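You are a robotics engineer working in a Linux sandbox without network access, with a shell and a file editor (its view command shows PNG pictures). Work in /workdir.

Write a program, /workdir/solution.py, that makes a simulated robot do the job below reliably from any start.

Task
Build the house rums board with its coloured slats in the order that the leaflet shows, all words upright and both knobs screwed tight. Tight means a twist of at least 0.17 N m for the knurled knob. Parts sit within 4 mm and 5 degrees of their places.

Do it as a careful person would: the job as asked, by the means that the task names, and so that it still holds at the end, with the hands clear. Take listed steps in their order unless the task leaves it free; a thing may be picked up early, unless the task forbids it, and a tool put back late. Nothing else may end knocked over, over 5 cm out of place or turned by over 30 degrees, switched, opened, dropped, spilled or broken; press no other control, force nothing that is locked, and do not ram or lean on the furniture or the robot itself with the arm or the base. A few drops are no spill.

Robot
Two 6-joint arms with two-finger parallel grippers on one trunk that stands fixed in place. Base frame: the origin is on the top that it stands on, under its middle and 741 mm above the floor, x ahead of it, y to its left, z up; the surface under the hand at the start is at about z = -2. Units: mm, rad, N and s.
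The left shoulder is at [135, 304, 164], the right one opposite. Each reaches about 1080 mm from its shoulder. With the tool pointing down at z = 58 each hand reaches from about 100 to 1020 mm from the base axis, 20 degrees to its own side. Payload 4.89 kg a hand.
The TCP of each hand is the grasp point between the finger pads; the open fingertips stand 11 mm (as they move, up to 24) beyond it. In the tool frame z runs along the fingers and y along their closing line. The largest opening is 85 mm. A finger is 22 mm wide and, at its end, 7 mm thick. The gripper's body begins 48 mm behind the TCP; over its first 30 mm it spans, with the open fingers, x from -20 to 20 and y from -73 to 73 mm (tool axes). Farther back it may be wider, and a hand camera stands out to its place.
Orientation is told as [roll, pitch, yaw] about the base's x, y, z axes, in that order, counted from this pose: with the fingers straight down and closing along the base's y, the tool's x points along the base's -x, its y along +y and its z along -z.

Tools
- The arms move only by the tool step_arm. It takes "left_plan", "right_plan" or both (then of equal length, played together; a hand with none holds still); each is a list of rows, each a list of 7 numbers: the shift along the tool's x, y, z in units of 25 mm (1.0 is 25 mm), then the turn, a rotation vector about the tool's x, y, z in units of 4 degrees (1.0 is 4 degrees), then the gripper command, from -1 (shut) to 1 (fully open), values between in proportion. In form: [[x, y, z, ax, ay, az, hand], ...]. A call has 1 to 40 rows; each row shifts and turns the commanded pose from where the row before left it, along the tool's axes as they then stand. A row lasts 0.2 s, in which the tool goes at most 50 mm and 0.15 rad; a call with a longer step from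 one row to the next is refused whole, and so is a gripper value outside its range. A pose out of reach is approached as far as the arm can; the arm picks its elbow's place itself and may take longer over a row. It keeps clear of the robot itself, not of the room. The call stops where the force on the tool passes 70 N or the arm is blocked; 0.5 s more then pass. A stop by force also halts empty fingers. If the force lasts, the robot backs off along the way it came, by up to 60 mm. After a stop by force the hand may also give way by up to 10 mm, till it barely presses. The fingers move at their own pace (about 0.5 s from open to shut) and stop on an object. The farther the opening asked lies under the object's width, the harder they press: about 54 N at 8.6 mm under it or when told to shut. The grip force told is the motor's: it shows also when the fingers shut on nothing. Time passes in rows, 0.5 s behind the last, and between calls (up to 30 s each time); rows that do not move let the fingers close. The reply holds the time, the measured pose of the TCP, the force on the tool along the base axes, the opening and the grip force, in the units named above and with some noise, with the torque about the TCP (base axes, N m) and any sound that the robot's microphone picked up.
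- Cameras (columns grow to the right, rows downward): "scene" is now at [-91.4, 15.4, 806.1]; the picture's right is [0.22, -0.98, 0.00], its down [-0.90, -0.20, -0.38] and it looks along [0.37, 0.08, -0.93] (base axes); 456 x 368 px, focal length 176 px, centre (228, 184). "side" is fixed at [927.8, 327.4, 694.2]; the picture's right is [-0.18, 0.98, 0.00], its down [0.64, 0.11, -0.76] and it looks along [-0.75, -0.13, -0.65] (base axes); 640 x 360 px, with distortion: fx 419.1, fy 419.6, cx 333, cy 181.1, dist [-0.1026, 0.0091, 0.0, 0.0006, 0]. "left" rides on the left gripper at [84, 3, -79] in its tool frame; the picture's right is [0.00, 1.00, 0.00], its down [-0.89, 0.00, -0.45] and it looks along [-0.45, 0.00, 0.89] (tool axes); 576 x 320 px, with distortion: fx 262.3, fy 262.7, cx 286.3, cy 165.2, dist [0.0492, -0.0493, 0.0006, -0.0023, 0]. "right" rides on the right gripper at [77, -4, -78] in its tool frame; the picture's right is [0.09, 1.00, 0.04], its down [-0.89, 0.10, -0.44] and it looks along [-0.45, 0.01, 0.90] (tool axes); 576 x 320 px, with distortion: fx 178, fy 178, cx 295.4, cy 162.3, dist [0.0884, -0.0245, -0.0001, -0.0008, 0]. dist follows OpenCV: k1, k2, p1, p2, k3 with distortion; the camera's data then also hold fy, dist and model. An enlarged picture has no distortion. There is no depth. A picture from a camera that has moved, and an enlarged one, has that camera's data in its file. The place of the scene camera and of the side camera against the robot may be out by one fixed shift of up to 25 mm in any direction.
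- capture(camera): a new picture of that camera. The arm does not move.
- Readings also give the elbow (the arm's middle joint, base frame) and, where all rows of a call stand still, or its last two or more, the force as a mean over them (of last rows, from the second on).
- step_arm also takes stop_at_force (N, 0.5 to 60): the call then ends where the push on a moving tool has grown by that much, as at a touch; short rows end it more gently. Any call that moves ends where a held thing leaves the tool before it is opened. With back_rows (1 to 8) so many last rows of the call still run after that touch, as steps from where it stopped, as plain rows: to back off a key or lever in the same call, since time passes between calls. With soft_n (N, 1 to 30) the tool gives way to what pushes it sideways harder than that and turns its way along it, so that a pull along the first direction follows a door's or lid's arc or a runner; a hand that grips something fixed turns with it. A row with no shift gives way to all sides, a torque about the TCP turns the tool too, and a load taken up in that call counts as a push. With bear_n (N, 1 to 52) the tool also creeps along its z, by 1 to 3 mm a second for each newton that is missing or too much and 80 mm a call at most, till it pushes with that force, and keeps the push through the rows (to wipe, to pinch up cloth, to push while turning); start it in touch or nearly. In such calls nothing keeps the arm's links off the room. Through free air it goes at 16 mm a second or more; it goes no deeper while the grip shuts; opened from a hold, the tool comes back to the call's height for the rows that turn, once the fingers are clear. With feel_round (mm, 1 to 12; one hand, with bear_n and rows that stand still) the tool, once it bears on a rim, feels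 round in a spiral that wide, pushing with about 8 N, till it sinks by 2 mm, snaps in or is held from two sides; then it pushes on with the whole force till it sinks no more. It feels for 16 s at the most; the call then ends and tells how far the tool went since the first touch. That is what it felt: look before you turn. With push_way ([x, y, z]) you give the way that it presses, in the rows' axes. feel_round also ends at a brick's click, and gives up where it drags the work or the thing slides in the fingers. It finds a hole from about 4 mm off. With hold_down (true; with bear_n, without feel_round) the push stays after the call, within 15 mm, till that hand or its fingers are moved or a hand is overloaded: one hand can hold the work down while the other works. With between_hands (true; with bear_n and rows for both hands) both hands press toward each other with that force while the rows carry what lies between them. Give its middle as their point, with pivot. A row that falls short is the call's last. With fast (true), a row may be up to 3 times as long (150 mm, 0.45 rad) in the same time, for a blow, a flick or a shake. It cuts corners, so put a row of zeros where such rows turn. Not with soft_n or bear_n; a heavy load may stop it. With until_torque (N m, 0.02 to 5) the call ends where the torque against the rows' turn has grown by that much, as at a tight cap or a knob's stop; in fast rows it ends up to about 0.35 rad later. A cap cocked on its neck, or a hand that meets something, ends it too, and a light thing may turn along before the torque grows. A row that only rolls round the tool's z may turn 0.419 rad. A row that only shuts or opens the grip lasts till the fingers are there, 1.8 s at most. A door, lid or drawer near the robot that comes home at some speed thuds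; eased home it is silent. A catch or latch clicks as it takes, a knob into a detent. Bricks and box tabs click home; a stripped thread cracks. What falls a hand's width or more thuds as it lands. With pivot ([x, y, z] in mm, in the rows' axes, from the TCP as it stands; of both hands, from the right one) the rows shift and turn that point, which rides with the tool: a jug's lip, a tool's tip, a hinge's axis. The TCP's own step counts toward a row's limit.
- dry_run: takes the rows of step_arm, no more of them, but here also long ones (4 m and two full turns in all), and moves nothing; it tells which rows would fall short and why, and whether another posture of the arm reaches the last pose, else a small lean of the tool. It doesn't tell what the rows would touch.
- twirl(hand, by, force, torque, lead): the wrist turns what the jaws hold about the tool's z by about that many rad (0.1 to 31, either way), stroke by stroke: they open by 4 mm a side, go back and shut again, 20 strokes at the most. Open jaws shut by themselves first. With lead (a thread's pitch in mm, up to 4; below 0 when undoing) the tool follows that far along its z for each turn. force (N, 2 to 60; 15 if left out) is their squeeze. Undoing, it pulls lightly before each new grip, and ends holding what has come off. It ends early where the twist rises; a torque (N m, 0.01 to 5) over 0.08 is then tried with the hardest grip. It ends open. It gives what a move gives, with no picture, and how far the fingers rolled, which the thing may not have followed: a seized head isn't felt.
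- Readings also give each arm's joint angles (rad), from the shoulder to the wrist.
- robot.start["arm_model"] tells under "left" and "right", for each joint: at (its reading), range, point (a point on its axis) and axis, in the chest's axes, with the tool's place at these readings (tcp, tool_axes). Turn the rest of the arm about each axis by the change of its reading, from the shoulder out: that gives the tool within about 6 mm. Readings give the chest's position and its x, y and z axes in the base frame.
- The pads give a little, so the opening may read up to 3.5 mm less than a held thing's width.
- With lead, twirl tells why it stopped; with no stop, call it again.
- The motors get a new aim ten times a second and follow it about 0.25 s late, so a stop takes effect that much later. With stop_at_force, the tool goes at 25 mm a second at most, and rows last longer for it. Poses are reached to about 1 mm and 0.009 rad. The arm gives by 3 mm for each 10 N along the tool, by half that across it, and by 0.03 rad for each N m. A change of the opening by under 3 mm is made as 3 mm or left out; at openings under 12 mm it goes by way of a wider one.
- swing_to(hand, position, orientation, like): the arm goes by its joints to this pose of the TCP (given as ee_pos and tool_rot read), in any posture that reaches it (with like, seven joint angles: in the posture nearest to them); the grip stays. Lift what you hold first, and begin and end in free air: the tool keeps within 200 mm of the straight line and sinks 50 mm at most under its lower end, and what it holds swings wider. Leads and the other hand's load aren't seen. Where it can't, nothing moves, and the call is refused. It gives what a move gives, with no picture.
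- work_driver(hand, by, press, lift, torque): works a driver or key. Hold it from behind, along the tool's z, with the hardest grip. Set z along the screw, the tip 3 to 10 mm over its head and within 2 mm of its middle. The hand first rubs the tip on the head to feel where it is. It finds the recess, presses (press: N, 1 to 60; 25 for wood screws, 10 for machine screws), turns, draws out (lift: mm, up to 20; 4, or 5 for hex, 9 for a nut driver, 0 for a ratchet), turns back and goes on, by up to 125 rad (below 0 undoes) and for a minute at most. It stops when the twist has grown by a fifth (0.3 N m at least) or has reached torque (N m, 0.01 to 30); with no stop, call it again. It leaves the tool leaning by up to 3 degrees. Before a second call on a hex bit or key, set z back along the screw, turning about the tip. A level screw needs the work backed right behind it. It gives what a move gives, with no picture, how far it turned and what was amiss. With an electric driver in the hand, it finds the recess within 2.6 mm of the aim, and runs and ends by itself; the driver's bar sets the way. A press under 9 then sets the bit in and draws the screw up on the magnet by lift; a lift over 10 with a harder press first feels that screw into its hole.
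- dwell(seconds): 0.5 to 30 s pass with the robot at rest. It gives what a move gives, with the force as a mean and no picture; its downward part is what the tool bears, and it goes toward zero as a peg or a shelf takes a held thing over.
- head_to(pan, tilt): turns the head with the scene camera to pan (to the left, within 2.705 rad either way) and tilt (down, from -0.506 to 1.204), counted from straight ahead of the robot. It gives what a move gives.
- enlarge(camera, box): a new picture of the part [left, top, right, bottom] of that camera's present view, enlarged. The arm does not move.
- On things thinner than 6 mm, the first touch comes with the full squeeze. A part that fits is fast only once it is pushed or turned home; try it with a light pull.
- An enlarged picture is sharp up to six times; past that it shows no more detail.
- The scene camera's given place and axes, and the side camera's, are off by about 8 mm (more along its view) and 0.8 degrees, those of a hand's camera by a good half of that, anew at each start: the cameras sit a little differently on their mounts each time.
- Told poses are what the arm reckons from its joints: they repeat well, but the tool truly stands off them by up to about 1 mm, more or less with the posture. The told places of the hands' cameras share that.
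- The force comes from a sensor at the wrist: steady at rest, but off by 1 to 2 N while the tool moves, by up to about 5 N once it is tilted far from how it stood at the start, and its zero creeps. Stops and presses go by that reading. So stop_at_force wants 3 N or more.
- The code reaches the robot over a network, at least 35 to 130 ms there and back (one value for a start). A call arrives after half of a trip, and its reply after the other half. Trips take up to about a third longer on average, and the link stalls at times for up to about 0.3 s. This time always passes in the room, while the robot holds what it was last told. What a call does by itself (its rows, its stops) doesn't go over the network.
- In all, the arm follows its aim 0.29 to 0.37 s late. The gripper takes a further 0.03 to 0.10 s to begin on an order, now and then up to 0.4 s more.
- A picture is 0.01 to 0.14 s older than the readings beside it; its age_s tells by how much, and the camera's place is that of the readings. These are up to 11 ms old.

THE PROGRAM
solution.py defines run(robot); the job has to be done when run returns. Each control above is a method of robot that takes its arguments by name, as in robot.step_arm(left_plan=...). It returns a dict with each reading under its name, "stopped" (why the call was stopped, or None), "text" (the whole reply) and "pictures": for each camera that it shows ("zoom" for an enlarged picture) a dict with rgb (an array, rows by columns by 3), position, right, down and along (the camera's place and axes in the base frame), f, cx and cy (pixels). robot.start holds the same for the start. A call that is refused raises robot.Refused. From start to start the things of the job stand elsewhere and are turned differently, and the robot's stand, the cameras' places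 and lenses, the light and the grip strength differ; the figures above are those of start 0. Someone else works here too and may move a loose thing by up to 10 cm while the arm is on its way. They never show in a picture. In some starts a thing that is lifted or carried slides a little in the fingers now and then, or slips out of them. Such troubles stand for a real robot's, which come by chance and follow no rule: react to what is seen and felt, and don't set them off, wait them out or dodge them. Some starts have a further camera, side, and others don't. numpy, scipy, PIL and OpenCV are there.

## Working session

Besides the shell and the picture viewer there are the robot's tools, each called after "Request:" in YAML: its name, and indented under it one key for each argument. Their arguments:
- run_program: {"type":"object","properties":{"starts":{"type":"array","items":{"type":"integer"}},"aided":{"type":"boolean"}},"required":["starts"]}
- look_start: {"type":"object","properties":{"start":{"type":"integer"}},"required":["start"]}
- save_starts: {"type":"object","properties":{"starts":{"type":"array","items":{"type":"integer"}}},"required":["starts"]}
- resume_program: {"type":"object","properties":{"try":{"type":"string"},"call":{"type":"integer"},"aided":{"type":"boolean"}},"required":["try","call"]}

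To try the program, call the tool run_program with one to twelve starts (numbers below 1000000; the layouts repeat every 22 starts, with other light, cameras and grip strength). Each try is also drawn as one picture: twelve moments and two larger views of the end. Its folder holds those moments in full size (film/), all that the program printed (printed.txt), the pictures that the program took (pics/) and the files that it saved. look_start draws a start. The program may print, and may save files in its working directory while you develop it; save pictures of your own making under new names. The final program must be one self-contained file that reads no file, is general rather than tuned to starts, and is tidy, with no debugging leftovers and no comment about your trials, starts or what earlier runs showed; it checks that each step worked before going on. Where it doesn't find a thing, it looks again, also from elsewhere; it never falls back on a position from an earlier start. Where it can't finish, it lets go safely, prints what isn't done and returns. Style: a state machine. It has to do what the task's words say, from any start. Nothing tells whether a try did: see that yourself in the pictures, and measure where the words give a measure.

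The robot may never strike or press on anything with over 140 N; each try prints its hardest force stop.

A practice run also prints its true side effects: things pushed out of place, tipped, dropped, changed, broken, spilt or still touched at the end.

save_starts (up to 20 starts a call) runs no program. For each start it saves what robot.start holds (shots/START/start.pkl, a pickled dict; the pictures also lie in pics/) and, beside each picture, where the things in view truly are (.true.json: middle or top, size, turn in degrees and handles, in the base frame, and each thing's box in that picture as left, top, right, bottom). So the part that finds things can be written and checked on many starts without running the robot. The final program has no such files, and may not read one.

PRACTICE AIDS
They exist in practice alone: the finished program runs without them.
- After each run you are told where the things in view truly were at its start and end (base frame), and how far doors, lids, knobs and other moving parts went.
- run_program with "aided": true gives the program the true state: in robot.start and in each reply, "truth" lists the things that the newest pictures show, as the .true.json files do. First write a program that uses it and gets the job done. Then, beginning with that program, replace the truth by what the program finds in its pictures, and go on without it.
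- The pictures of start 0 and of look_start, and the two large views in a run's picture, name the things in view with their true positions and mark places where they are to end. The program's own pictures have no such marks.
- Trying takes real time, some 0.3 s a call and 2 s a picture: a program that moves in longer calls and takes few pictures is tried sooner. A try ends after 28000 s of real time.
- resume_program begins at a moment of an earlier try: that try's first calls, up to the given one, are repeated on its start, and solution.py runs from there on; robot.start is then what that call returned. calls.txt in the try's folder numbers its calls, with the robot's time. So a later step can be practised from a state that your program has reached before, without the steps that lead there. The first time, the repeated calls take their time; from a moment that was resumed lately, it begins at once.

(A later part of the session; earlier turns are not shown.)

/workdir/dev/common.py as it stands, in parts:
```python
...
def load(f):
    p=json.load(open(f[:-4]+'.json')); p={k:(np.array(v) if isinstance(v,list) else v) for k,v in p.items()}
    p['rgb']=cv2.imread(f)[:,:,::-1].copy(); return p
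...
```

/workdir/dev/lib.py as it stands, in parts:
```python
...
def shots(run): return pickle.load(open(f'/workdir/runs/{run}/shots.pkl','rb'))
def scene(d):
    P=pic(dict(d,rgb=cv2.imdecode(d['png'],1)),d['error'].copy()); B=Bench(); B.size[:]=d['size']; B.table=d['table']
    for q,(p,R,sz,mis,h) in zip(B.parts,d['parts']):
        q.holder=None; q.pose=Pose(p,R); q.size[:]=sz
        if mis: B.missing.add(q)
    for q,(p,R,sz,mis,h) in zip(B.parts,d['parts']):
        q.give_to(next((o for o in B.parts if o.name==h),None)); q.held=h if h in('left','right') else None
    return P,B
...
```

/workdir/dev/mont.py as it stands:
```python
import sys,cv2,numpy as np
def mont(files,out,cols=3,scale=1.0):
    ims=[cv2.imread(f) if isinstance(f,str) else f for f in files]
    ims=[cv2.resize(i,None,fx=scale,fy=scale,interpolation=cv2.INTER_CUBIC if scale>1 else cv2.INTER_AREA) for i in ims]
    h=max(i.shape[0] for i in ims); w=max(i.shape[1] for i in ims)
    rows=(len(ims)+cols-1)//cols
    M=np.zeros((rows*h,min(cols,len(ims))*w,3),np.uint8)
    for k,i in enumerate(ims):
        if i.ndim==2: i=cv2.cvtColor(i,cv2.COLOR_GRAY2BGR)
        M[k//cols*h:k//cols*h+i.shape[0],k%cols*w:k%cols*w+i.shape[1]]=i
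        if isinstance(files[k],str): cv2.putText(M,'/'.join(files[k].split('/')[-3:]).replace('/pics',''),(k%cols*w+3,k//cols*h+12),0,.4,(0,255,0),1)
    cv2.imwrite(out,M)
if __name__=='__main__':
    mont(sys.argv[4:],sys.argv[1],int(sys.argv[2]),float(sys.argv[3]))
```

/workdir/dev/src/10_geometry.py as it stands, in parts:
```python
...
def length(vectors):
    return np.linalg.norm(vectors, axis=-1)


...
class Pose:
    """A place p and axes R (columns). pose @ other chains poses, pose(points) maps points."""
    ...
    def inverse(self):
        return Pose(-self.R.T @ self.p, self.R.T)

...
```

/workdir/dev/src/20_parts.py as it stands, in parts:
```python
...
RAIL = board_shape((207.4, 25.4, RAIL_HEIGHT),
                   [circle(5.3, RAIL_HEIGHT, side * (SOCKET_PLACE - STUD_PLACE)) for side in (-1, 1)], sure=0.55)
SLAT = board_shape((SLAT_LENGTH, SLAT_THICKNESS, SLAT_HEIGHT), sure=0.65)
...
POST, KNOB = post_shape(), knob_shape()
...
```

```bash
cd /workdir && sed -n 290,560p dev/src/80_job.py; cat dev/h_debug.py dev/lib.py dev/lg.sh dev/sh.py dev/ed.py dev/build.sh
```

```text
        miss = arm.pose.inverse() @ part.pose @ grip.tool
        arm.load, arm.hold, part.holder = part, grip, arm
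        part.local = Pose(miss.p * (1, 0, 1), turn(turn_vector(miss.R) * Y)) @ grip.tool.inverse()
        if arm.partner.load is part:
            arm.partner.let_go()
            arm.partner.move(arm.partner.aim @ HOVER, step=15)
            arm.partner.park()
        else:
            arm.rise(LIFT)
        return self.carry

    # States: taking it on.

    @property
    def seat(self):
        return self.step.frame @ self.plan.seat

    @property
    def height(self):
        """Of the part over its seat."""
        return self.step.part.pose.p[2] - self.seat.p[2]

    def tool_for(self, height):
        """The tool's pose that holds the part at a height over its seat."""
        return self.seat.shifted(height * Z) @ self.step.part.local.inverse()

    def shift_to(self, height):
        """The same by a mere shift, which the arm makes more exactly."""
        return self.plan.arm.aim.shifted(self.seat.p + height * Z - self.step.part.pose.p)

    def fit_in_hand(self, views):
        """Finds how the part sits in the fingers, in which it may have slid down or tipped. The head's view is last."""
        arm, part = self.plan.arm, self.step.part
        x, _, z = 0.1 * Z - arm.pose.R[2]
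        start, pads = part.pose, arm.pose @ Pose(12 * Z, turn(np.arctan2(x, z) * Y))
        guesses = [start.shifted(slide * pads.R[:, 2]) for slide in ((0,) if self.gauged else (0, 4, 8, 12, 16))]
        if part.shape is KNOB:      # so small a part's distance from the camera doesn't show
            spread = (1.5 * self.gauged, 0.3, 2 * (not self.gauged), 0, 0, 0)
        else:
            spread = (0, 0.3, 2 * (not self.gauged), 0.005, 0.02, 0.004)
            lever = -(part.middle - pads.p) @ pads.R[:, 0]
            tips = np.copysign(0.05, lever) * np.arange(-2, 14 if abs(lever) > 30 else 3)
            guesses += [start.turned(tip * pads.R[:, 1], pads.p) for tip in tips if tip]
        tries, head = [], copy(views[-1])
        for part.pose in guesses:
            head.error = views[-1].error.copy()
            self.bench.refine(part, [*views[:-1], head], spread, (3, 2, 1), pads, [numbers_freedom(head.error, HEAD_TO_HAND)])
            support = np.mean([self.bench.support([part], view) for view in (*views[:-1], head)])
            tries.append((support - 0.003 * length(part.pose.p - start.p) - 0.1 * start.angle_to(part.pose), part.pose))
        part.pose = max(tries, key=first)[1]

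    def carry(self):
        self.tries, self.gauged = 0, False
        self.step.part.haunts.append(self.seat)
        return {BOARD: self.offer, OTHER_HAND: self.hand_over, TABLE: self.set_down}[self.plan.target]

    def hold_over_seat(self, height):
        arm = self.plan.arm
        arm.travel(self.tool_for(height))
        self.fit_in_hand([arm.camera.capture(), self.head_view([arm.load])])
        arm.move(self.tool_for(height))

    def hand_over(self):
        """Holds the part out, upright, for the other hand to take."""
        giver = self.plan.arm
        self.hold_over_seat(0)
        plan = Planner(self.step).best([giver.partner], BOARD, giver.balls(giver.pose, giver.width))
        if not plan:
            raise Setback(f"the other hand doesn't reach the {giver.load.name}")
        self.plan = plan
        return self.approach

    def lower(self, arm):
        """Brings what the arm holds down onto the table, or onto what is in the way."""
        arm.feel(arm.aim.shifted((self.bench.table - 12 - arm.load.corners[:, 2].min()) * Z), force=4, step=3)

    def set_down(self):
        arm, step = self.plan.arm, self.step
        self.hold_over_seat(70)
        self.lower(arm)
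        if self.height > 12:
            raise Setback(f"the {step.part.name} does not stand on the table")
        arm.let_go()
        step.part.give_to(None)
        step.part.pose, self.detour = self.seat, None
        step.failures.clear()
        arm.move(arm.aim @ HOVER, step=15)
        self.setbacks += 1
        return self.locate if self.setbacks <= PATIENCE else self.finish

    # States: putting it in.

    def offer(self):
        """Takes the part to beside the board, and looks at both from there."""
        bench, arm, step = self.bench, self.plan.arm, self.step
        clear = bench.table + step.size * (SOCKET_FLOOR + STUD_TOP) + 30 - self.seat.p[2]
        room = Room(arm, bench.obstacles([step.part]))
        sides = [self.tool_for(clear) @ Pose(side * 55 * Y) for side in (-1, 1)]
        sides.sort(key=lambda pose: length(level(pose.p) - WORK_MIDDLE))
        arm.travel(next((pose for pose in sides if room.reaches(pose, load=arm.load_points)), self.tool_for(clear)))
        before, view = self.seat, arm.camera.capture()
        if not bench.track(bench.foot, view):
            raise Setback("the foot is not where it was")
        if length(self.seat.p - before.p) > 15:
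            return self.choose
        views = [view, self.head_view([step.part, *bench.with_riders(bench.foot)])]
        bench.refine(bench.foot, views, also=[numbers_freedom(self.head.error, HEAD_DRIFT)])
        self.fit_in_hand(views)
        arm.move(self.tool_for(clear))
        return self.gauge if step.part.shape is KNOB else self.align

    def confirm_board(self):
        """Returns a picture from the hand and one from the head, if the board still stands where it stood."""
        bench = self.bench
        views = [self.plan.arm.camera.capture(), self.head_view([self.step.part, *bench.with_riders(bench.foot)])]
        if max(bench.support(bench.landmarks(bench.foot), view) for view in views) < 0.4:
            raise Setback("the foot is not where it was")
        return views

    def gauge(self):
        """A knob sinks only a little onto its stud. A touch on the rail gives the height to compare that with."""
        arm, knob = self.plan.arm, self.step.part
        inward = 0.45 * level(self.bench.foot.pose.p - self.seat.p)
        arm.move(self.shift_to(self.height).shifted(inward))
        if not (arm.feel(self.shift_to(4).shifted(inward)) or arm.feel(self.shift_to(-12).shifted(inward), force=4, step=3)):
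            raise Setback("the knob does not touch the rail")
        knob.pose, self.gauged = knob.pose.shifted(-self.height * Z), True
        arm.rise(self.step.entry + self.step.look_height, step=15)
        return self.align

    def align(self):
        arm, step = self.plan.arm, self.step
        if arm.feel(self.shift_to(step.entry + step.look_height)):
            arm.rise(step.look_height)
        views = [arm.camera.close_up(step.joint()), *self.confirm_board()]
        step.fit_joint(views, [numbers_freedom(self.head.error, HEAD_DRIFT)])
        self.fit_in_hand(views)
        if self.tool_for(0).angle_to(arm.pose) > 0.015:
            arm.feel(self.tool_for(step.entry + step.look_height))
        return self.insert

    def insert(self):
        """One try. Where the part lands on the rim, the next try looks again and aims a little aside."""
        arm, step = self.plan.arm, self.step
        nudge = step.play * turn(arm.aim.yaw * Z) @ (*NUDGES[self.tries], 0)
        if not arm.feel(self.shift_to(step.entry + 3).shifted(nudge)):
            arm.feel(self.shift_to(step.entry - 8).shifted(nudge), force=4, step=3)
        if self.height < step.entry - 1.8:
            if step.part.shape is KNOB:
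                self.tries = 0
                return self.screw
            arm.feel(arm.aim.shifted(((step.release or -5) - self.height) * Z), force=8)
            if self.height < min(step.entry - 20, step.release + 25):
                return self.release
        self.gauged = step.part.shape is KNOB or step.part.shape is POST and self.height > step.entry - 1.8
        if self.gauged:
            step.part.pose = step.part.pose.shifted(min(0, step.entry - self.height) * Z)
        arm.rise(max(4, step.entry + 4 - self.height))
        self.tries += 1
        if self.tries == len(NUDGES):
            step.failures[self.plan[:3]] += 2       # it needs a fresh grip
            raise Setback(f"the {step.part.name} does not go in")
        return self.align

    def screw(self):
        """Runs the knob down its thread."""
        arm, knob = self.plan.arm, self.step.part
        arm.load = None
        knob.give_to(self.bench.foot)
        self.tries += 1
        if self.tries > 7:
            raise Setback("the knob does not get tight")
        stopped = arm.twirl(by=20, lead=1.0, torque=0.15)
        if arm.width < self.plan.grip.width - 5:
            self.miss(knob)
        return self.tighten if stopped else self.screw

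    def tighten(self):
        """Turns on bit by bit till the twist is there, leaning on the board so that it doesn't turn along."""
        arm = self.plan.arm
        arm.travel(fingers_down(arm.aim.p, arm.polar(arm.aim)[0] + 1.8), 0)
        if abs(arm.grip(0) - self.plan.grip.width) > 3.5:
            self.miss(self.step.part)
        twists = [0, arm.bear(7)]
        while np.mean(twists[-2:]) < TIGHT and len(twists) < 30:
            twists.append(arm.bear(0, 0.04 if twists[-1] > TIGHT else 0.12))
        arm.bear(-7)
        return self.release if np.mean(twists[-2:]) >= TIGHT else self.screw

    def release(self):
        arm, step = self.plan.arm, self.step
        if arm.load:
            self.confirm_board()
        arm.let_go()
        step.part.give_to(self.bench.foot)
        step.part.pose = self.seat
        arm.rise(max(40, step.entry + 10), step=15)
        return self.check

    # States: checking, and ending.

    def board_views(self):
        """The board aslant from the front or the back, and from the head."""
        bench, foot = self.bench, self.bench.foot
        board = [*bench.with_riders(foot), *([self.step.part] if self.step else [])]
        yaws = foot.pose.yaw + np.radians((90, -90))
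        camera = self.look_at(foot.at(110 * Z), 340, yaws, (-0.45, 0))
        views = [camera.close_up(np.vstack([part.corners for part in board]))] if camera else []
        views.append(self.head_view(board))
        if not bench.track(foot, views[0]):
            raise Setback("the foot is not where it was")
        bench.refine(foot, views, also=[numbers_freedom(self.head.error, HEAD_DRIFT)])
        return views

    def sits_well(self, step, views):
        part, board = step.part, Pose(step.part.middle, self.bench.foot.pose.R)
        self.bench.refine(part, views, (step.play, 0.6 * step.play, 3, 0.004, 0.01, 0.01), (5, 3, 2), board)
        return step.seated() and max(self.bench.support([part], view) for view in views) > part.shape.sure

    def check(self):
        step = self.step
        step.part.give_to(self.bench.foot)
        if not self.sits_well(step, self.board_views()):
            self.miss(step.part)
        step.done, self.setbacks = True, 0
        return self.locate if self.step else self.inspect

    def inspect(self):
        """Compares the finished board with the leaflet."""
        views = self.board_views()
        rows = [step for step in self.steps if step.part.shape is SLAT]
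        order = pair_colours(self.wanted, [views[0].shade_of(step.part.flesh) for step in rows])
        for step in self.steps:
            step.done = rows[order[rows.index(step)]] is step if step in rows else self.sits_well(step, views)
        return self.finish

    def recover(self):
        """Frees the hands, and starts again with a look at how things stand now."""
        if self.plan and self.step:
            self.step.failures[self.plan[:3]] += 1
        self.plan = None
        for arm in sorted(self.arms, key=lambda arm: bool(arm.load)):
            if arm.load and abs(arm.grip(0) - arm.hold.width) > 5:
                self.bench.lose(arm.load)
                self.step.failures.clear()
                arm.load = None
            if not arm.load and arm.opening == 0:
                arm.let_go()
            if not arm.parked:
                arm.follow([arm.aim.shifted(40 * Z) if arm.load else arm.aim @ HOVER], step=6)
        return self.survey if self.head in self.calibrated else self.find_foot

    def finish(self):
        """Puts down what is still held, clears the hands away, and tells what isn't done."""
        for arm in sorted(self.arms, key=lambda arm: bool(arm.load)):
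            with suppress(Setback, self.robot.Refused):
                if arm.load:
                    self.step.failures.clear()
                    self.plan = Planner(self.step).best([arm], TABLE)
                    spot = self.bench.free_places(arm.load)[0].p
                    arm.travel(self.tool_for(70) if self.plan else fingers_down(spot + SKYLINE * Z))
                    self.lower(arm)
                arm.let_go()
                arm.park()
        undone = [step.name for step in self.steps if not step.done] if self.steps else ["all of the board"]
        print(f"Not done: {', '.join(undone)}." if undone else "The board is built.")


def run(robot):
    Job(robot).run()


# ===== debug harness =====
import pickle, time, traceback
np.set_printoptions(precision=1, suppress=True, linewidth=220)
class Spy:
    def __init__(s, r): s.r = r; s.start = r.start; s.Refused = r.Refused; s.T = []; s.n = 0; s.t = 0; s.log = open('log.txt', 'w')
    def __getattr__(s, name):
        f = getattr(s.r, name)
        def call(**k):
            s.n += 1; r = f(**k); s.t = r.get('time', s.t)
            if name in ('capture', 'enlarge'): s.T = r.get('truth') or []
            side = k.get('hand') or ('left' if 'left_plan' in k else 'right')
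            if name in ('step_arm', 'twirl', 'dwell', 'swing_to') or name == 'dry_run' and 'short' in r['text']:
                extra = [l[:170] for l in r['text'].split('\n') if not l.startswith(('left_', 'right_', 'time', 'chest', 'head', 'left joints', 'right joints'))][:3]
                L('   #%d %s %s' % (s.n, name, side[0]), {a: b for a, b in k.items() if 'plan' not in a and a != 'hand'} or '', *([r[side + '_' + x] for x in ('ee_pos', 'tool_rot', 'force', 'moment', 'width')] if side + '_width' in r else []), *extra)
            return r
        return call
def L(*a): print(*a, file=SPY.log, flush=True)
NAMES = dict(post='grooved', slat=' slat', knob='knob', rail='rail', foot='foot')
def miss(part):
    ts = [t for t in SPY.T if NAMES.get(part.name, part.name) in t['name']]
    if not ts: return ''
    t = min(ts, key=lambda t: length(part.middle - t['centre']))
    return 'ERR %s yaw %.1f tilt est %.1f true %s %s' % (part.pose.R.T @ (part.middle - t['centre']), np.degrees(wrap(2 * (part.pose.yaw - np.radians(t['yaw']))) / 2), np.degrees(np.arccos(np.clip(part.pose.R[2, 2], -1, 1))), t['tilt'], t['name'][:4])
SHOTS = []
def shot(self, data, _f=Camera._picture):
    p = _f(self, data)
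    if JOB.__dict__.get('bench'):
        B = JOB.bench
        SHOTS.append(dict(n=SPY.n, cam=self.name, state=STATE[0], png=cv2.imencode('.png', p.rgb)[1], position=p.told.p, right=p.told.R[:, 0], down=p.told.R[:, 1], along=p.told.R[:, 2], f=p.focal[0], fy=p.focal[1], cx=p.centre[0], cy=p.centre[1], dist=p.distortion,
            covers=[(b.inward.p, b.inward.R, b.half) for b in p.covers], error=self.error.copy(), truth=SPY.T, size=B.size[0], table=B.table, tools=[(a.pose.p, a.pose.R, a.width) for a in JOB.arms],
            parts=[(q.pose.p, q.pose.R, q.size[0], q in B.missing, getattr(q.holder, 'name', None) or getattr(q.holder, 'side', None)) for q in B.parts]))
    return p
Camera._picture = shot
DEPTH = [0]
def wrap_fit(name):
    f = getattr(Bench, name)
    def g(self, part, *a, **k):
        before = part.pose; DEPTH[0] += 1
        try: r = f(self, part, *a, **k)
        finally: DEPTH[0] -= 1
        if not DEPTH[0]:
            d = before.inverse() @ part.pose
            L('  ', name, part.name, '%.2f' % r, 'moved', d.p, np.degrees(turn_vector(d.R)), miss(part))
        return r
    setattr(Bench, name, g)
for _n in ('refine', 'search', 'find', 'identify'): wrap_fit(_n)
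def fih(self, views, _f=Job.fit_in_hand):
    part = self.step.part; before = part.pose; DEPTH[0] += 1
    try: _f(self, views)
    finally: DEPTH[0] -= 1
    d = before.inverse() @ part.pose
    L('   inhand', part.name, ['%.2f' % self.bench.support([part], v) for v in views], 'moved', d.p, np.degrees(turn_vector(d.R)), miss(part))
Job.fit_in_hand = fih
def cb(self, _f=Job.confirm_board):
    v = _f(self); L('   confirm', ['%.2f' % self.bench.support(self.bench.landmarks(self.bench.foot), x) for x in v]); return v
Job.confirm_board = cb
def best(self, arms, target, giver=None, _f=Planner.best):
    t0 = time.process_time(); p = _f(self, arms, target, giver)
    L('   plan', target, 'cpu %.1f' % (time.process_time() - t0), *([p.arm.side, 'at', p.grip.tool.p, 'x', p.grip.tool.R[:, 0], 'z', p.grip.tool.R[:, 2], 'seat', (self.step.frame @ p.seat).p, 'polar', p.arm.polar(self.delivery(p)[0])] if p else [None]))
    if p and target != BOARD: print(self.step.name, target, end='; ')
    return p
Planner.best = best
def lose(self, part, _f=Bench.lose):
    if isinstance(part.holder, Arm):
        SPY.capture(camera='scene'); ts = [t for t in SPY.T if NAMES.get(part.name, part.name) in t['name']]
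        msg = 'DROP', part.name, 'from', part.middle.round(), [(t['centre'], t['yaw'], t['tilt']) for t in ts if t['tilt'] > 3 or len(ts) < 3]; L(*msg); print(*msg)
    _f(self, part)
Bench.lose = lose
STATE = ['']
def wrap_state(name):
    f = getattr(Job, name)
    def g(self):
        STATE[0] = name + (' ' + self.step.name if self.step else ''); L('==', STATE[0], 'call', SPY.n, 't %.0f' % SPY.t)
        try: return f(self)
        except Exception as e:
            L('!!', repr(e)); print(SPY.n, STATE[0], end=' '); raise
    setattr(Job, name, g)
for _n in STATES if 'STATES' in dir() else 'find_foot calibrate_hand calibrate_head set_down survey read choose locate look_around approach grasp carry gauge align insert screw tighten release check inspect finish recover hand_over examine make_room offer'.split():
    if hasattr(Job, _n): wrap_state(_n)
def run(robot):
    global SPY, JOB
    SPY = Spy(robot); t0 = time.time(); JOB = Job.__new__(Job)
    try:
        JOB.__init__(SPY); JOB.run()
    except Setback: pass
    except Exception: print(traceback.format_exc()[-900:]); L(traceback.format_exc())
    finally:
        print('calls', SPY.n, 't %.0f real %.0f cpu %.0f' % (SPY.t, time.time() - t0, time.process_time()))
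        pickle.dump(SHOTS, open('shots.pkl', 'wb'))
import glob,pickle,sys,time
sys.path.insert(0,'/workdir/dev')
for _f in sorted(glob.glob('/workdir/dev/src/*.py')): exec(compile(open(_f).read(),_f,'exec'))
from mont import mont
np.set_printoptions(precision=2,suppress=True,linewidth=200)
def data(s): return pickle.load(open(f'/workdir/dev/data/{s}.pkl','rb'))
def pic(d,err):
    cov=[]
    for p,R,h in d.get('covers',[]):
        b=Box(Pose(),-h,h); b.inward=Pose(p,R); cov.append(b)
    return Picture(d,err,cov)
def things(D,n): return [t for t in D['truth'] if n in t['name']]
def tpose(t): return upright([*t['centre'][:2],t['foot_top_z'][0]],np.radians(t['yaw']))
def overlay(p,parts,k=1,others=(),text=''):
    im=cv2.resize(p.rgb[:,:,::-1],None,fx=k,fy=k,interpolation=cv2.INTER_CUBIC)
    sol=[s for q in [*parts,*others] for s in q.solids]
    for q in parts:
        m=Match(q,p,sol,1); g=(m.merits*np.exp(-(m.offsets/1.6)**2/2)).max(1)
        for u,v in zip(m.pixels,g): cv2.circle(im,tuple(int(round((x*k-.5)*8)) for x in u),7,(0,255,0) if v>.4 else (255,0,255),-1,cv2.LINE_AA,3)
    cv2.putText(im,text,(3,12),0,.45,(0,255,255)); return im
Picture.colours=lambda self,points:sample(self.rgb.astype(np.float32), self.project(points))
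Match.support=property(lambda m:m.hits/max(1,len(m.points)))
def shots(run): return pickle.load(open(f'/workdir/runs/{run}/shots.pkl','rb'))
def scene(d):
    P=pic(dict(d,rgb=cv2.imdecode(d['png'],1)),d['error'].copy()); B=Bench(); B.size[:]=d['size']; B.table=d['table']
    for q,(p,R,sz,mis,h) in zip(B.parts,d['parts']):
        q.holder=None; q.pose=Pose(p,R); q.size[:]=sz
        if mis: B.missing.add(q)
    for q,(p,R,sz,mis,h) in zip(B.parts,d['parts']):
        q.give_to(next((o for o in B.parts if o.name==h),None)); q.held=h if h in('left','right') else None
    return P,B
class FakeRobot:
    Refused=KeyError
    def __init__(s,st): s.start=pickle.load(open(f'/workdir/shots/{st%22}/start.pkl','rb'))
    def capture(s,camera): return s.start
    def dry_run(s,**k): return {'text':''}
def fake_job(run,state):
    d=[d for d in shots(run) if d['state']==state][-1]; P,B=scene(d); J=Job(FakeRobot(int(run.split('start')[1]))); J.bench=B
    for a in J.arms: a.aim=a.rest; a.parked=True
    return J,B,P
#!/bin/bash
# lg.sh run from to
sed -n "/$2/,/${3:-NEVER}/p" /workdir/runs/$1/log.txt | sed "s/step_arm //; s/{'stop_at_force': \([0-9.]*\)}/F\1/; s/stopped in row \([0-9]*\) .*force on the tool changed.*/TOUCH/; s/tilt est 0.0 true 0//; s/, /,/g; s/  */ /g; s/\[ /[/g; s/ \]/]/g" | cut -c1-${W:-190}
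from lib import *
# sh.py cols scale run:n[,n..][r]   (r = raw)
ims=[]
for a in sys.argv[3:]:
    run,ns=a.split(':'); S=shots(run)
    for n in ns.split(','):
        raw=n.endswith('r'); d=[d for d in S if d['n']<=int(n.rstrip('r'))][-1]; P,B=scene(d)
        ims.append(overlay(P,[] if raw else B.known(),float(sys.argv[2]),text=f"{run} #{d['n']} {d['state']}"))
mont(ims,'/workdir/dev/m.png',int(sys.argv[1]),1)
def sub(f,a,b):
    f='/workdir/dev/src/'+f+'.py' if '/' not in f else f
    s=open(f).read(); assert s.count(a)==1,(f,s.count(a),a); open(f,'w').write(s.replace(a,b))
def between(f,a,b,new):
    f='/workdir/dev/src/'+f+'.py' if '/' not in f else f
    s=open(f).read(); i=s.index(a); j=s.index(b,i) if b else len(s); open(f,'w').write(s[:i]+new+s[j:])
#!/bin/bash
cd /workdir; cat dev/src/*.py "$@" > solution.py; python3 -m pyflakes solution.py 2>/dev/null; python3 -m py_compile solution.py
```

```bash
cd /workdir && W=170 bash dev/lg.sh 031_start55 "== find_foot" "== recover" | head -24; echo; W=200 bash dev/lg.sh 031_start49 "== choose knob 1" "== screw knob 1" | cut -c1-200 | head -110
```

```text
== find_foot call 3 t 0
 #4 r [-128.7,-283.5,659.5] [0.0,-0.002,1.899] [0.0,0.0,0.5] [0.02,0.03,-0.01] 85.2
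 #5 l [-128.1,282.9,660.3] [0.0,0.0,-1.899] [0.2,-0.5,-0.8] [0.06,0.05,0.0] 85.2
 search foot 0.46 moved [266.3 80.4 -0.] [0. 0. 6.] ERR [-19.1 6.4 5.1] yaw 3.0 boar
 refine foot 0.86 moved [11.9 -3. 0.] [0. 0. -3.1] ERR [-7.4 3. 7.3] yaw -0.1 boar
 search foot 0.57 moved [8.2 0.4 0.] [0. 0. -0.3] ERR [0.8 3.5 6.5] yaw -0.4 boar
 refine foot 0.57 moved [-0.1 0.2 0.] [0. 0. 0.1] ERR [0.7 3.7 6.5] yaw -0.3 boar
 search foot 0.61 moved [-11.8 -0.1 0.] [0. 0. 0.1] ERR [-11.1 3.6 8.] yaw -0.2 boar
 refine foot 0.86 moved [3.8 -0.6 0.] [0. 0. 0.1] ERR [-7.3 3. 7.3] yaw -0.1 boar
 find foot 1.00 moved [0. 0. -0.] [0. 0. 0.] ERR [-7.3 3. 7.3] yaw -0.1 boar
 find post block 1.00 moved [254. -250.2 0.] [0. 0. -89.] 
== calibrate_hand call 13 t 16
 #14 r [279.0,77.8,300.0] [-0.004,0.003,-1.456] [0.4,0.4,0.5] [-0.02,0.07,0.01] 85.2
 search foot 0.39 moved [16.2 -0.9 0.] [0. 0. 0.] ERR [9. 2.1 7.3] yaw -0.1 boar
 refine foot 0.44 moved [-2.4 -0.7 -7.9] [0. 0. 0.2] ERR [6.6 1.4 -0.6] yaw 0.2 boar
!! Setback('the foot is not where it was')
== recover call 15 t 32
== find_foot call 16 t 36
 #17 r [-128.4,-284.3,659.7] [-0.002,0.0,1.901] [0.7,0.1,-0.4] [-0.03,0.1,-0.01] 85.2
 search foot 0.51 moved [-23.2 8.7 0.] [0. 0. 0.3] ERR [-16.6 10.2 -2.8] yaw 0.5 boar
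 refine foot 0.49 moved [4.3 -2.8 0.] [0. 0. -0.3] ERR [-12.4 7.4 -2.] yaw 0.1 boar
 search foot 0.62 moved [3.6 -3.6 0.] [0. 0. -0.4] ERR [-8.8 3.7 -1.3] yaw -0.3 boar
 refine foot 0.86 moved [5.1 -0.2 -0.] [0. 0. 0.2] ERR [-3.7 3.6 -0.4] yaw -0.1 boar
 search foot 0.72 moved [2.9 0.1 0.] [0. 0. 0.1] ERR [-0.8 3.7 0.1] yaw -0.0 boar

== choose knob 1 call 309 t 444
 plan board cpu 0.0 None
 plan other hand cpu 0.2 None
 #310 r [-128.1,-283.9,660.2] [-0.004,-0.002,1.899] [0.8,-0.2,0.6] [0.05,0.14,0.03] 85.2
 #311 dry_run l left hand would fall short: row 29 (row 29: the arm would meet the robot's body; short by 14.0 mm and 0.0 rad; no clear posture reaches the last pose from here; it does w
 plan table cpu 1.7 left at [0. 11.4 28.8] x [0. 0.9 -0.5] z [0. -0.5 -0.9] seat [440. -20. -3.4] polar [-0.6 429. 74. -0.5 -0.1 -0.2]
== approach knob 1 call 313 t 452
 #314 l [211.0,-323.2,118.4] [0.0,-0.517,-1.573] [0.4,-0.8,-1.5] [-0.01,0.07,-0.02] 44.4 the left forearm leant on something,up to 39 N hardest press of base,trunk or arm so far: 32 N stops so far: 1
!! Setback('the left arm: stopped in row 36 (left hand): the arm was blocked (forearm on something outside); the commanded pose is now the measured one')
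== recover knob 1 call 314 t 461
 #315 l [211.6,-286.3,183.8] [0.0,-0.519,-1.573] [0.2,-0.9,-1.2] [0.03,0.04,0.0] 44.4 hardest press of base,trunk or arm so far: 32 N stops so far: 1
== survey knob 1 call 315 t 464
 #316 l [-128.3,282.7,660.9] [0.003,0.001,-1.897] [0.4,-0.8,-0.2] [0.12,0.08,0.0] 44.4 hardest press of base,trunk or arm so far: 32 N stops so far: 1
 refine foot 0.77 moved [-0. 0.1 0.] [0. 0. -0.2] ERR [0.3 -0.1 0.7] yaw -0.5 boar
 refine slat block 0.84 moved [0.5 -0. 0.] [0. 0. 0.1] 
 refine post block 0.84 moved [-2.2 1.1 0.] [0. 0. 0.2] 
 refine knob 0.81 moved [-0.7 0.8 0.] [0. 0. -0.1] ERR [-2.8 2. -1.3] yaw -69.1 knur
 refine knob 0.81 moved [-1. 0.7 0.] [0. 0. 0.] ERR [-2.3 0.7 -1.3] yaw -83.9 knur
== locate knob 1 call 321 t 470
== choose knob 1 call 321 t 470
 plan board cpu 0.0 None
 plan other hand cpu 0.2 None
 plan table cpu 1.4 left at [0. 6.7 28.5] x [0. 1. -0.3] z [0. -0.3 -1.] seat [440. -20. -3.4] polar [-0.6 494.4 97.9 -0.3 -0. -0.2]
== approach knob 1 call 323 t 470
 #324 l [209.0,-338.6,96.7] [0.002,-0.262,-1.574] [0.2,-1.0,-0.3] [0.13,0.07,0.01] 44.4 hardest press of base,trunk or arm so far: 32 N stops so far: 1
 refine knob 0.67 moved [2.6 1.4 0.] [0. 0. -0.1] ERR [-0.2 3.4 -1.3] yaw -69.2 knur
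 search knob 0.67 moved [0. 0. 0.] [0. 0. -0.1] ERR [-0.2 3.4 -1.3] yaw -69.3 knur
 refine knob 0.86 moved [0.2 -2.6 0.] [0. 0. -0.] ERR [-0. 0.8 -1.3] yaw -69.2 knur
== grasp knob 1 call 326 t 479
 #327 l F5 [211.8,-359.6,24.3] [0.002,-0.262,-1.574] [0.8,-0.4,-0.1] [0.05,0.14,-0.02] 44.4 hardest press of base,trunk or arm so far: 32 N stops so far: 1
 refine knob 0.77 moved [-0. -0.3 0.] [0. 0. 0.2] ERR [-0. 0.5 -1.3] yaw -69.0 knur
 search knob 0.77 moved [0. -0. 0.] [0. 0. -0.] ERR [-0. 0.5 -1.3] yaw -69.1 knur
 refine knob 0.79 moved [-0.1 0.3 0.] [0. 0. -0.] ERR [-0.1 0.8 -1.3] yaw -69.0 knur
 #330 l [211.8,-359.6,24.7] [0.002,-0.262,-1.574] [0.1,-0.5,0.5] [0.05,0.08,0.01] 24.8 hardest press of base,trunk or arm so far: 32 N stops so far: 1
 #331 l [211.7,-360.0,60.6] [0.002,-0.262,-1.574] [0.5,-0.8,-1.3] [0.07,0.1,0.0] 24.8 hardest press of base,trunk or arm so far: 32 N stops so far: 1
== carry knob 1 call 331 t 487
== set_down knob 1 call 331 t 487
 #332 l [435.4,-16.2,93.8] [-0.002,-0.258,-0.787] [0.4,-0.4,-0.2] [0.06,0.1,0.02] 24.8 hardest press of base,trunk or arm so far: 32 N stops so far: 1
 inhand knob ['0.62','0.00'] moved [-0. -0. -0.1] [-0. -0. -0.] ERR [0. 0.1 -1.3] yaw -69.1 tilt est 0.3 true 0 knur
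 #335 l [435.4,-16.3,94.4] [-0.002,-0.258,-0.787] [0.7,-0.6,-0.8] [0.07,0.12,0.01] 24.8 hardest press of base,trunk or arm so far: 32 N stops so far: 1
 #336 l F4 [435.4,-15.5,24.7] [-0.002,-0.258,-0.787] [1.0,-1.2,0.5] [0.13,0.16,0.01] 24.8 hardest press of base,trunk or arm so far: 32 N stops so far: 1 TOUCH
 #337 l [434.4,-14.7,24.4] [-0.002,-0.258,-0.787] [0.3,-0.6,-0.6] [0.06,0.06,0.02] 43.6 hardest press of base,trunk or arm so far: 32 N stops so far: 1
 #338 l [420.7,-1.4,96.9] [-0.002,-0.26,-0.787] [0.5,-1.2,-0.7] [0.15,0.08,0.02] 43.6 hardest press of base,trunk or arm so far: 32 N stops so far: 1
== locate knob 1 call 338 t 502
== examine knob 1 call 338 t 502
 #340 l [439.8,55.5,178.6] [-0.004,-0.398,-1.569] [0.3,-0.9,-0.7] [0.1,0.07,0.0] 85.2 hardest press of base,trunk or arm so far: 32 N stops so far: 1
 #343 l [402.5,-84.4,178.3] [0.0,-0.401,1.053] [-0.2,-0.5,1.0] [0.01,0.03,0.0] 85.2 hardest press of base,trunk or arm so far: 32 N stops so far: 1
 identify knob 1.00 moved [0.4 -0.4 0.] [0. 0. -38.3] ERR [0.6 -0. -1.3] yaw 72.7 knur
== choose knob 1 call 345 t 513
 plan board cpu 0.3 left at [0. 0. 26.5] x [-1. 0. 0.] z [0. 0. -1.] seat [165.1 -65.1 221.5] polar [-1.1 477.8 329.1 0. 0. 0.]
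== approach knob 1 call 347 t 513
 #348 l [441.1,-20.1,97.8] [0.002,-0.004,0.117] [0.1,-0.6,-0.1] [0.09,0.04,0.02] 44.8 hardest press of base,trunk or arm so far: 32 N stops so far: 1
 refine knob 0.91 moved [-0.1 -0.1 0.] [0. -0. -0.] ERR [0.5 -0.1 -1.3] yaw 72.7 knur
== grasp knob 1 call 349 t 524
 #350 l F5 [440.3,-20.0,23.1] [0.002,-0.004,0.117] [0.4,-0.6,0.1] [0.08,0.09,0.02] 44.8 hardest press of base,trunk or arm so far: 32 N stops so far: 1
 refine knob 0.81 moved [0. -0.2 0.] [0. -0. -0.] ERR [0.5 -0.3 -1.3] yaw 72.6 knur
 #352 l [440.5,-20.0,23.3] [0.0,-0.004,0.117] [-0.6,-0.8,-0.4] [0.14,-0.05,0.02] 24.8 hardest press of base,trunk or arm so far: 32 N stops so far: 1
 #353 l [440.4,-19.8,59.0] [0.0,-0.004,0.117] [0.7,-1.0,-0.8] [0.14,0.15,0.0] 24.8 hardest press of base,trunk or arm so far: 32 N stops so far: 1
== carry knob 1 call 353 t 531
== offer knob 1 call 353 t 531
 #355 l [213.2,-36.7,289.2] [0.0,-0.002,-1.045] [1.4,-1.0,-0.9] [0.14,0.22,0.03] 24.8 hardest press of base,trunk or arm so far: 32 N stops so far: 1
 refine foot 0.84 moved [0.3 -0.7 0.] [0. 0. -0.1] ERR [0.6 -0.9 0.7] yaw -0.6 boar
 search foot 0.29 moved [-0. 0. 0.] [0. 0. -0.] ERR [0.6 -0.9 0.7] yaw -0.6 boar
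 refine foot 0.84 moved [0. -0. 0.] [0. 0. 0.1] ERR [0.6 -0.9 0.7] yaw -0.5 boar
 inhand knob ['0.62','0.55'] moved [0. -0. -0.6] [0. -0. -0.] ERR [-0.1 0.3 -2.] yaw 72.1 tilt est 0.1 true 0 knur
 #358 l [166.4,-64.4,289.9] [0.0,-0.002,-1.045] [0.7,-0.7,-0.5] [0.1,0.15,0.01] 24.8 hardest press of base,trunk or arm so far: 32 N stops so far: 1
== gauge knob 1 call 358 t 537
 #359 l [168.0,-24.1,289.4] [0.0,-0.004,-1.045] [0.3,-1.0,-0.7] [0.14,0.07,0.02] 24.8 hardest press of base,trunk or arm so far: 32 N stops so far: 1
 #360 l F5 [168.8,-24.3,253.0] [0.0,-0.002,-1.045] [0.2,-0.9,-0.4] [0.13,0.05,0.02] 24.8 hardest press of base,trunk or arm so far: 32 N stops so far: 1
 #361 l F4 [167.7,-24.3,248.8] [0.0,-0.002,-1.045] [0.4,-1.3,0.6] [0.19,0.06,0.01] 24.8 hardest press of base,trunk or arm so far: 32 N stops so far: 1 TOUCH
 #362 l [167.7,-24.5,286.6] [0.0,-0.002,-1.045] [0.6,-1.2,-1.0] [0.17,0.1,0.0] 24.8 hardest press of base,trunk or arm so far: 32 N stops so far: 1
== align knob 1 call 362 t 543
 #363 l F5 [166.3,-64.7,286.5] [0.0,-0.002,-1.045] [0.4,-0.6,-0.6] [0.08,0.09,0.02] 24.8 hardest press of base,trunk or arm so far: 32 N stops so far: 1
 confirm ['0.73','0.77']
 refine foot 0.73 moved [-0.2 -0.1 0.] [0. 0. 0.] ERR [0.5 -0.9 0.7] yaw -0.5 boar
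 refine post 0.45 moved [-0. -0. -0.] [-0.1 -0. 0.] ERR [0.5 -0.6 -20.4] yaw -0.5 tilt est 0.3 true 0 groo
 inhand knob ['0.63','0.72','0.12'] moved [3.4 0.1 0.] [0. -0. 0.] ERR [4.2 -0.1 -5.7] yaw 75.1 tilt est 0.1 true 0 knur
== insert knob 1 call 366 t 546
 #367 l F5 [163.5,-61.8,262.2] [0.0,-0.002,-1.045] [0.5,-0.9,-0.7] [0.14,0.09,0.03] 24.8 hardest press of base,trunk or arm so far: 32 N stops so far: 1
 #368 l F4 [163.7,-62.6,255.9] [0.0,-0.002,-1.045] [0.6,-0.3,0.7] [0.04,0.12,0.02] 24.8 hardest press of base,trunk or arm so far: 32 N stops so far: 1 TOUCH
== screw knob 1 call 368 t 549
== choose knob 1 call 385 t 596
 plan board cpu 0.0 None
 plan other hand cpu 0.2 None
 #386 l [-128.3,284.3,660.0] [0.007,-0.003,-1.902] [0.1,-0.7,-0.8] [0.09,0.04,0.0] 84.8 hardest press of base,trunk or arm so far: 32 N stops so far: 1
 plan table cpu 1.8 right at [11.4 0. -9.7] x [0.9 0. 0.5] z [-0.5 0. 0.9] seat [320. 20. 8.9] polar [0.5 636.8 -19.6 1. 0.5 -0.3]
== approach knob 1 call 389 t 610
 #390 r [29.4,-142.7,89.9] [0.0,-0.525,2.989] [2.1,-1.3,0.5] [0.17,0.2,-0.05] 44.4 hardest press of base,trunk or arm so far: 32 N stops so far: 1
 refine knob 0.83 moved [0.4 0.3 0.] [0. -0. 0.1] ERR [0.5 -0.5 -3.5] yaw 37.1 tilt est 180.0 true 180 knur
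== grasp knob 1 call 391 t 616
 #392 r F5 [-7.0,-137.7,25.6] [-0.002,-0.522,2.99] [2.1,-1.0,0.2] [0.14,0.23,-0.01] 44.4 hardest press of base,trunk or arm so far: 32 N stops so far: 1
 refine knob 0.81 moved [-0.1 0.1 0.] [0. -0. 0.1] ERR [0.4 -0.3 -3.5] yaw 37.1 tilt est 180.0 true 180 knur
 #394 r [-7.0,-137.8,25.6] [-0.002,-0.522,2.99] [2.2,-0.6,0.6] [0.11,0.23,0.02] 24.8 hardest press of base,trunk or arm so far: 32 N stops so far: 1
 #395 r [-7.1,-137.6,60.9] [-0.002,-0.522,2.99] [2.2,-0.9,-0.6] [0.13,0.25,-0.02] 24.8 hardest press of base,trunk or arm so far: 32 N stops so far: 1
== carry knob 1 call 395 t 623
== set_down knob 1 call 395 t 623
 #396 r [253.9,0.9,310.2] [0.621,0.756,0.831] [2.5,-1.5,-1.0] [0.16,0.22,-0.14] 24.8 hardest press of base,trunk or arm so far: 32 N stops so far: 1
 #397 r [329.3,19.4,89.8] [0.0,1.051,-0.006] [2.9,-1.8,-0.3] [0.19,0.15,-0.18] 24.8 hardest press of base,trunk or arm so far: 32 N stops so far: 1
 inhand knob ['0.51','0.27'] moved [-2.4 0.2 0.2] [-0. -0. -0.] ERR [-2.3 0.7 -3.] yaw 89.7 tilt est 89.9 true 90 knur
 #400 r [330.5,19.1,92.3] [-0.002,1.051,-0.006] [2.7,-1.9,-1.5] [0.2,0.26,-0.22] 24.8 hardest press of base,trunk or arm so far: 32 N stops so far: 1
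 #401 r F4 [329.9,19.3,20.7] [0.0,1.051,-0.006] [3.9,-2.0,0.1] [0.21,0.31,-0.23] 24.8 hardest press of base,trunk or arm so far: 32 N stops so far: 1 TOUCH
 #402 r [329.9,19.3,20.6] [0.0,1.051,-0.006] [3.3,-2.2,-0.5] [0.21,0.26,-0.25] 43.6 hardest press of base,trunk or arm so far: 32 N stops so far: 1
 #403 r [395.0,19.3,58.4] [0.0,1.049,0.003] [2.9,-1.8,-1.2] [0.18,0.33,-0.21] 43.6 the right wrist leant on something,up to 7 N hardest press of base,trunk or arm so far: 32 N stops so far: 1
== locate knob 1 call 403 t 645
== examine knob 1 call 403 t 645
 #405 r [351.1,-45.2,183.3] [0.0,-0.4,2.093] [2.1,-0.3,1.0] [0.01,0.27,0.11] 84.8 the right wrist leant on something,up to 5 N hardest press of base,trunk or arm so far: 32 N stops so far: 1
 #408 r [275.6,84.8,182.7] [-0.003,-0.4,-1.042] [-1.3,-0.1,1.1] [0.04,-0.16,0.09] 84.8 hardest press of base,trunk or arm so far: 32 N stops so far: 1
 identify knob 1.00 moved [0.3 -0.4 0.1] [0.3 -0. 0.] ERR [1.2 0.6 -2.8] yaw 18.1 tilt est 90.0 true 90 knur
== choose knob 1 call 410 t 661
 plan board cpu 0.0 None
```

```bash
cd /workdir/dev && cat > t_k.py <<'E'
from lib import *
run=sys.argv[1]; a,b=map(int,sys.argv[2:4])
for d in shots(run):
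    if a<=d['n']<=b:
        P,B=scene(d)
        for q in B.parts:
            if q.held:
                p,R,w=d['tools'][0 if q.held=='right' else 1]; T=Pose(p,R)
                ts=[t for t in d['truth'] if 'knob' in t['name']]
                t=min(ts,key=lambda t:length(q.middle-t['centre'])) if ts else None
                print(d['n'],d['cam'],d['state'],'tcp',p,'est',T.inverse()(q.middle),'true',t and T.inverse()(np.array(t['centre'])),t and (t['yaw'],t['tilt']))
E
python3 t_k.py 031_start49 350 369; W=200 bash lg.sh 031_start49 "== screw knob 1" "== locate" | sed 's/hardest.*//' | head -12; python3 sh.py 2 1 031_start49:356,364,365,366
```

```text
356 left offer knob 1 tcp [213.2 -36.7 289.2] est [ 0.03  0.   19.59] true [-0.12 -0.32 18.2 ] (48.0, 0)
357 scene offer knob 1 tcp [213.2 -36.7 289.2] est [ 0.03  0.   19.59] true [-0.12 -0.32 18.2 ] (48.0, 0)
364 left align knob 1 tcp [166.3 -64.7 286.5] est [ 0.03 -0.04 20.19] true [ 0.79  0.09 14.5 ] (45.0, 0)
365 left align knob 1 tcp [166.3 -64.7 286.5] est [ 0.03 -0.04 20.19] true [ 0.79  0.09 14.5 ] (45.0, 0)
366 scene align knob 1 tcp [166.3 -64.7 286.5] est [ 0.03 -0.04 20.19] true [ 0.79  0.09 14.5 ] (45.0, 0)
== screw knob 1 call 368 t 549
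 #369 twirl l {'by': 20,'lead': 1.0,'torque': 0.15} [163.8,-63.1,255.2] [0.0,0.0,-0.529] [1.1,-0.8,0.3] [0.11,0.17,0.01] 0.0 heard: thud 
!! Setback('the knob is not where it should be')
== recover knob 1 call 369 t 570
 #370 l [163.8,-63.1,255.1] [0.0,0.0,-0.529] [1.2,-0.7,0.1] [0.11,0.2,0.02] 18.8 
 #371 l [163.4,-62.5,330.3] [0.0,0.0,-0.529] [0.7,-0.9,-0.4] [0.13,0.11,0.0] 18.8 
== survey knob 1 call 371 t 574
 #372 l [-127.5,284.8,660.4] [0.0,-0.002,-1.899] [0.9,-0.7,-0.2] [0.1,0.15,0.01] 18.8 
 refine foot 0.77 moved [0.2 -0.2 0.] [0. 0. 0.] ERR [0.7 -1.1 0.7] yaw -0.5 boar
 refine slat block 0.84 moved [0.3 0.8 -0.] [0. 0. -0.] 
 refine post block 0.84 moved [0.5 -0.5 0.] [0. 0. -0.] 
 refine knob 0.80 moved [0.8 0.1 0.] [0. 0. -0.] ERR [-1.6 0.8 -1.3] yaw -84.0 knur
```

View /workdir/dev/m.png

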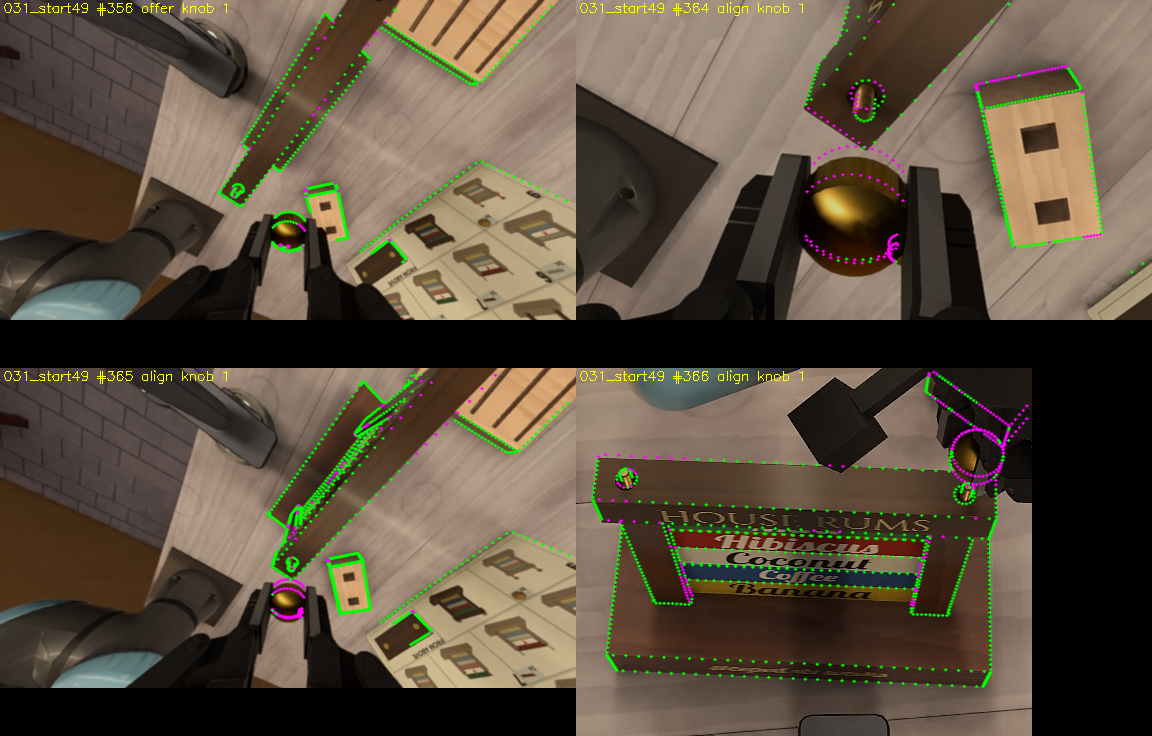

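```bash
cd /workdir/dev && cat > t_slide.py <<'E'
from lib import *
import os
N=dict(post='grooved', slat=' slat', knob='knob', rail='rail')
for f in sorted(glob.glob('/workdir/runs/0[23]*/shots.pkl')):
    run=f.split('/')[-2]
    if run[:3] in('024','030'): pass
    try: S=pickle.load(open(f,'rb'))
    except Exception: continue
    last={}
    names=['leaflet','foot','sb','pb','rail']+['slat']*5+['post']*2+['knob']*2
    shp=dict(rail=RAIL,slat=SLAT,post=POST,knob=KNOB)
    for d in S:
        if 'tools' not in d or d['state'].startswith('fallen'): continue
        for i,(p,R,sz,mis,h) in enumerate(d['parts']):
            if h in('left','right'):
                tp,tR,w=d['tools'][0 if h=='right' else 1]; T=Pose(tp,tR)
                mid=Pose(p,R)(sz*shp[names[i]].core.mean(0))
                ts=[t for t in d['truth'] if N[names[i]] in t['name']]
                if not ts or w<3: continue
                t=min(ts,key=lambda t:length(mid-t['centre']))
                if length(mid-t['centre'])>30: continue
                c=T.inverse()(np.array(t['centre'])); y=t['yaw']-np.degrees(T.yaw)
                if i in last and last[i][0]==h and d['n']-last[i][1]<15:
                    dv=c-last[i][2]
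                    if length(dv)>2: print(run,last[i][1],d['n'],d['state'],'d',dv,'dyaw %.0f'%((y-last[i][3]+90)%180-90),'tilt',last[i][4],t['tilt'])
                last[i]=(h,d['n'],c,y,t['tilt'])
            else: last.pop(i,None)
E
python3 t_slide.py | cut -c1-120
```

```text
022_start10 133 136 align slat 1 d [0.07 0.26 2.04] dyaw -0 tilt 3 3
022_start12 169 172 align slat 2 d [-0.42 -0.08  3.08] dyaw 0 tilt 3 3
022_start12 174 181 align slat 2 d [-0.71 -0.28  2.9 ] dyaw 0 tilt 3 3
022_start12 263 271 survey slat 2 d [-1.07  0.21  6.22] dyaw 0 tilt 1 14
022_start12 275 279 carry slat 2 d [-0.75  0.14  2.6 ] dyaw -0 tilt 14 9
022_start12 334 340 align slat 2 d [-0.85  0.74  2.07] dyaw 0 tilt 2 4
022_start12 384 388 carry slat 2 d [-1.88  0.31  2.15] dyaw -0 tilt 19 4
022_start12 577 583 align slat 2 d [ 4.31  0.26 -6.07] dyaw 0 tilt 2 14
022_start12 707 711 carry slat 2 d [-2.17 -0.3   5.71] dyaw -1 tilt 9 4
022_start13 197 205 survey slat 1 d [14.71  1.22 -8.94] dyaw 0 tilt 22 44
022_start8 193 198 survey slat 3 d [  8.05   0.27 -12.02] dyaw 0 tilt 21 27
022_start8 206 211 survey slat 3 d [ 0.55  0.59 -1.83] dyaw -0 tilt 6 25
022_start9 137 140 align slat 1 d [0.61 0.2  2.17] dyaw 0 tilt 0 2
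027_start12 175 178 align slat 2 d [-0.17 -0.67  3.47] dyaw 1 tilt 0 3
030_start14 275 280 release slat 2 d [  2.73  -0.31 -13.7 ] dyaw -0 tilt 1 33
030_start17 103 107 align post 2 d [-1.87 -0.94 -0.88] dyaw 0 tilt 0 0
031_start49 357 364 align knob 1 d [ 0.91  0.42 -3.7 ] dyaw -3 tilt 0 0
031_start58 261 264 align slat 5 d [ 0.21 -0.65  2.92] dyaw -0 tilt 3 3
```

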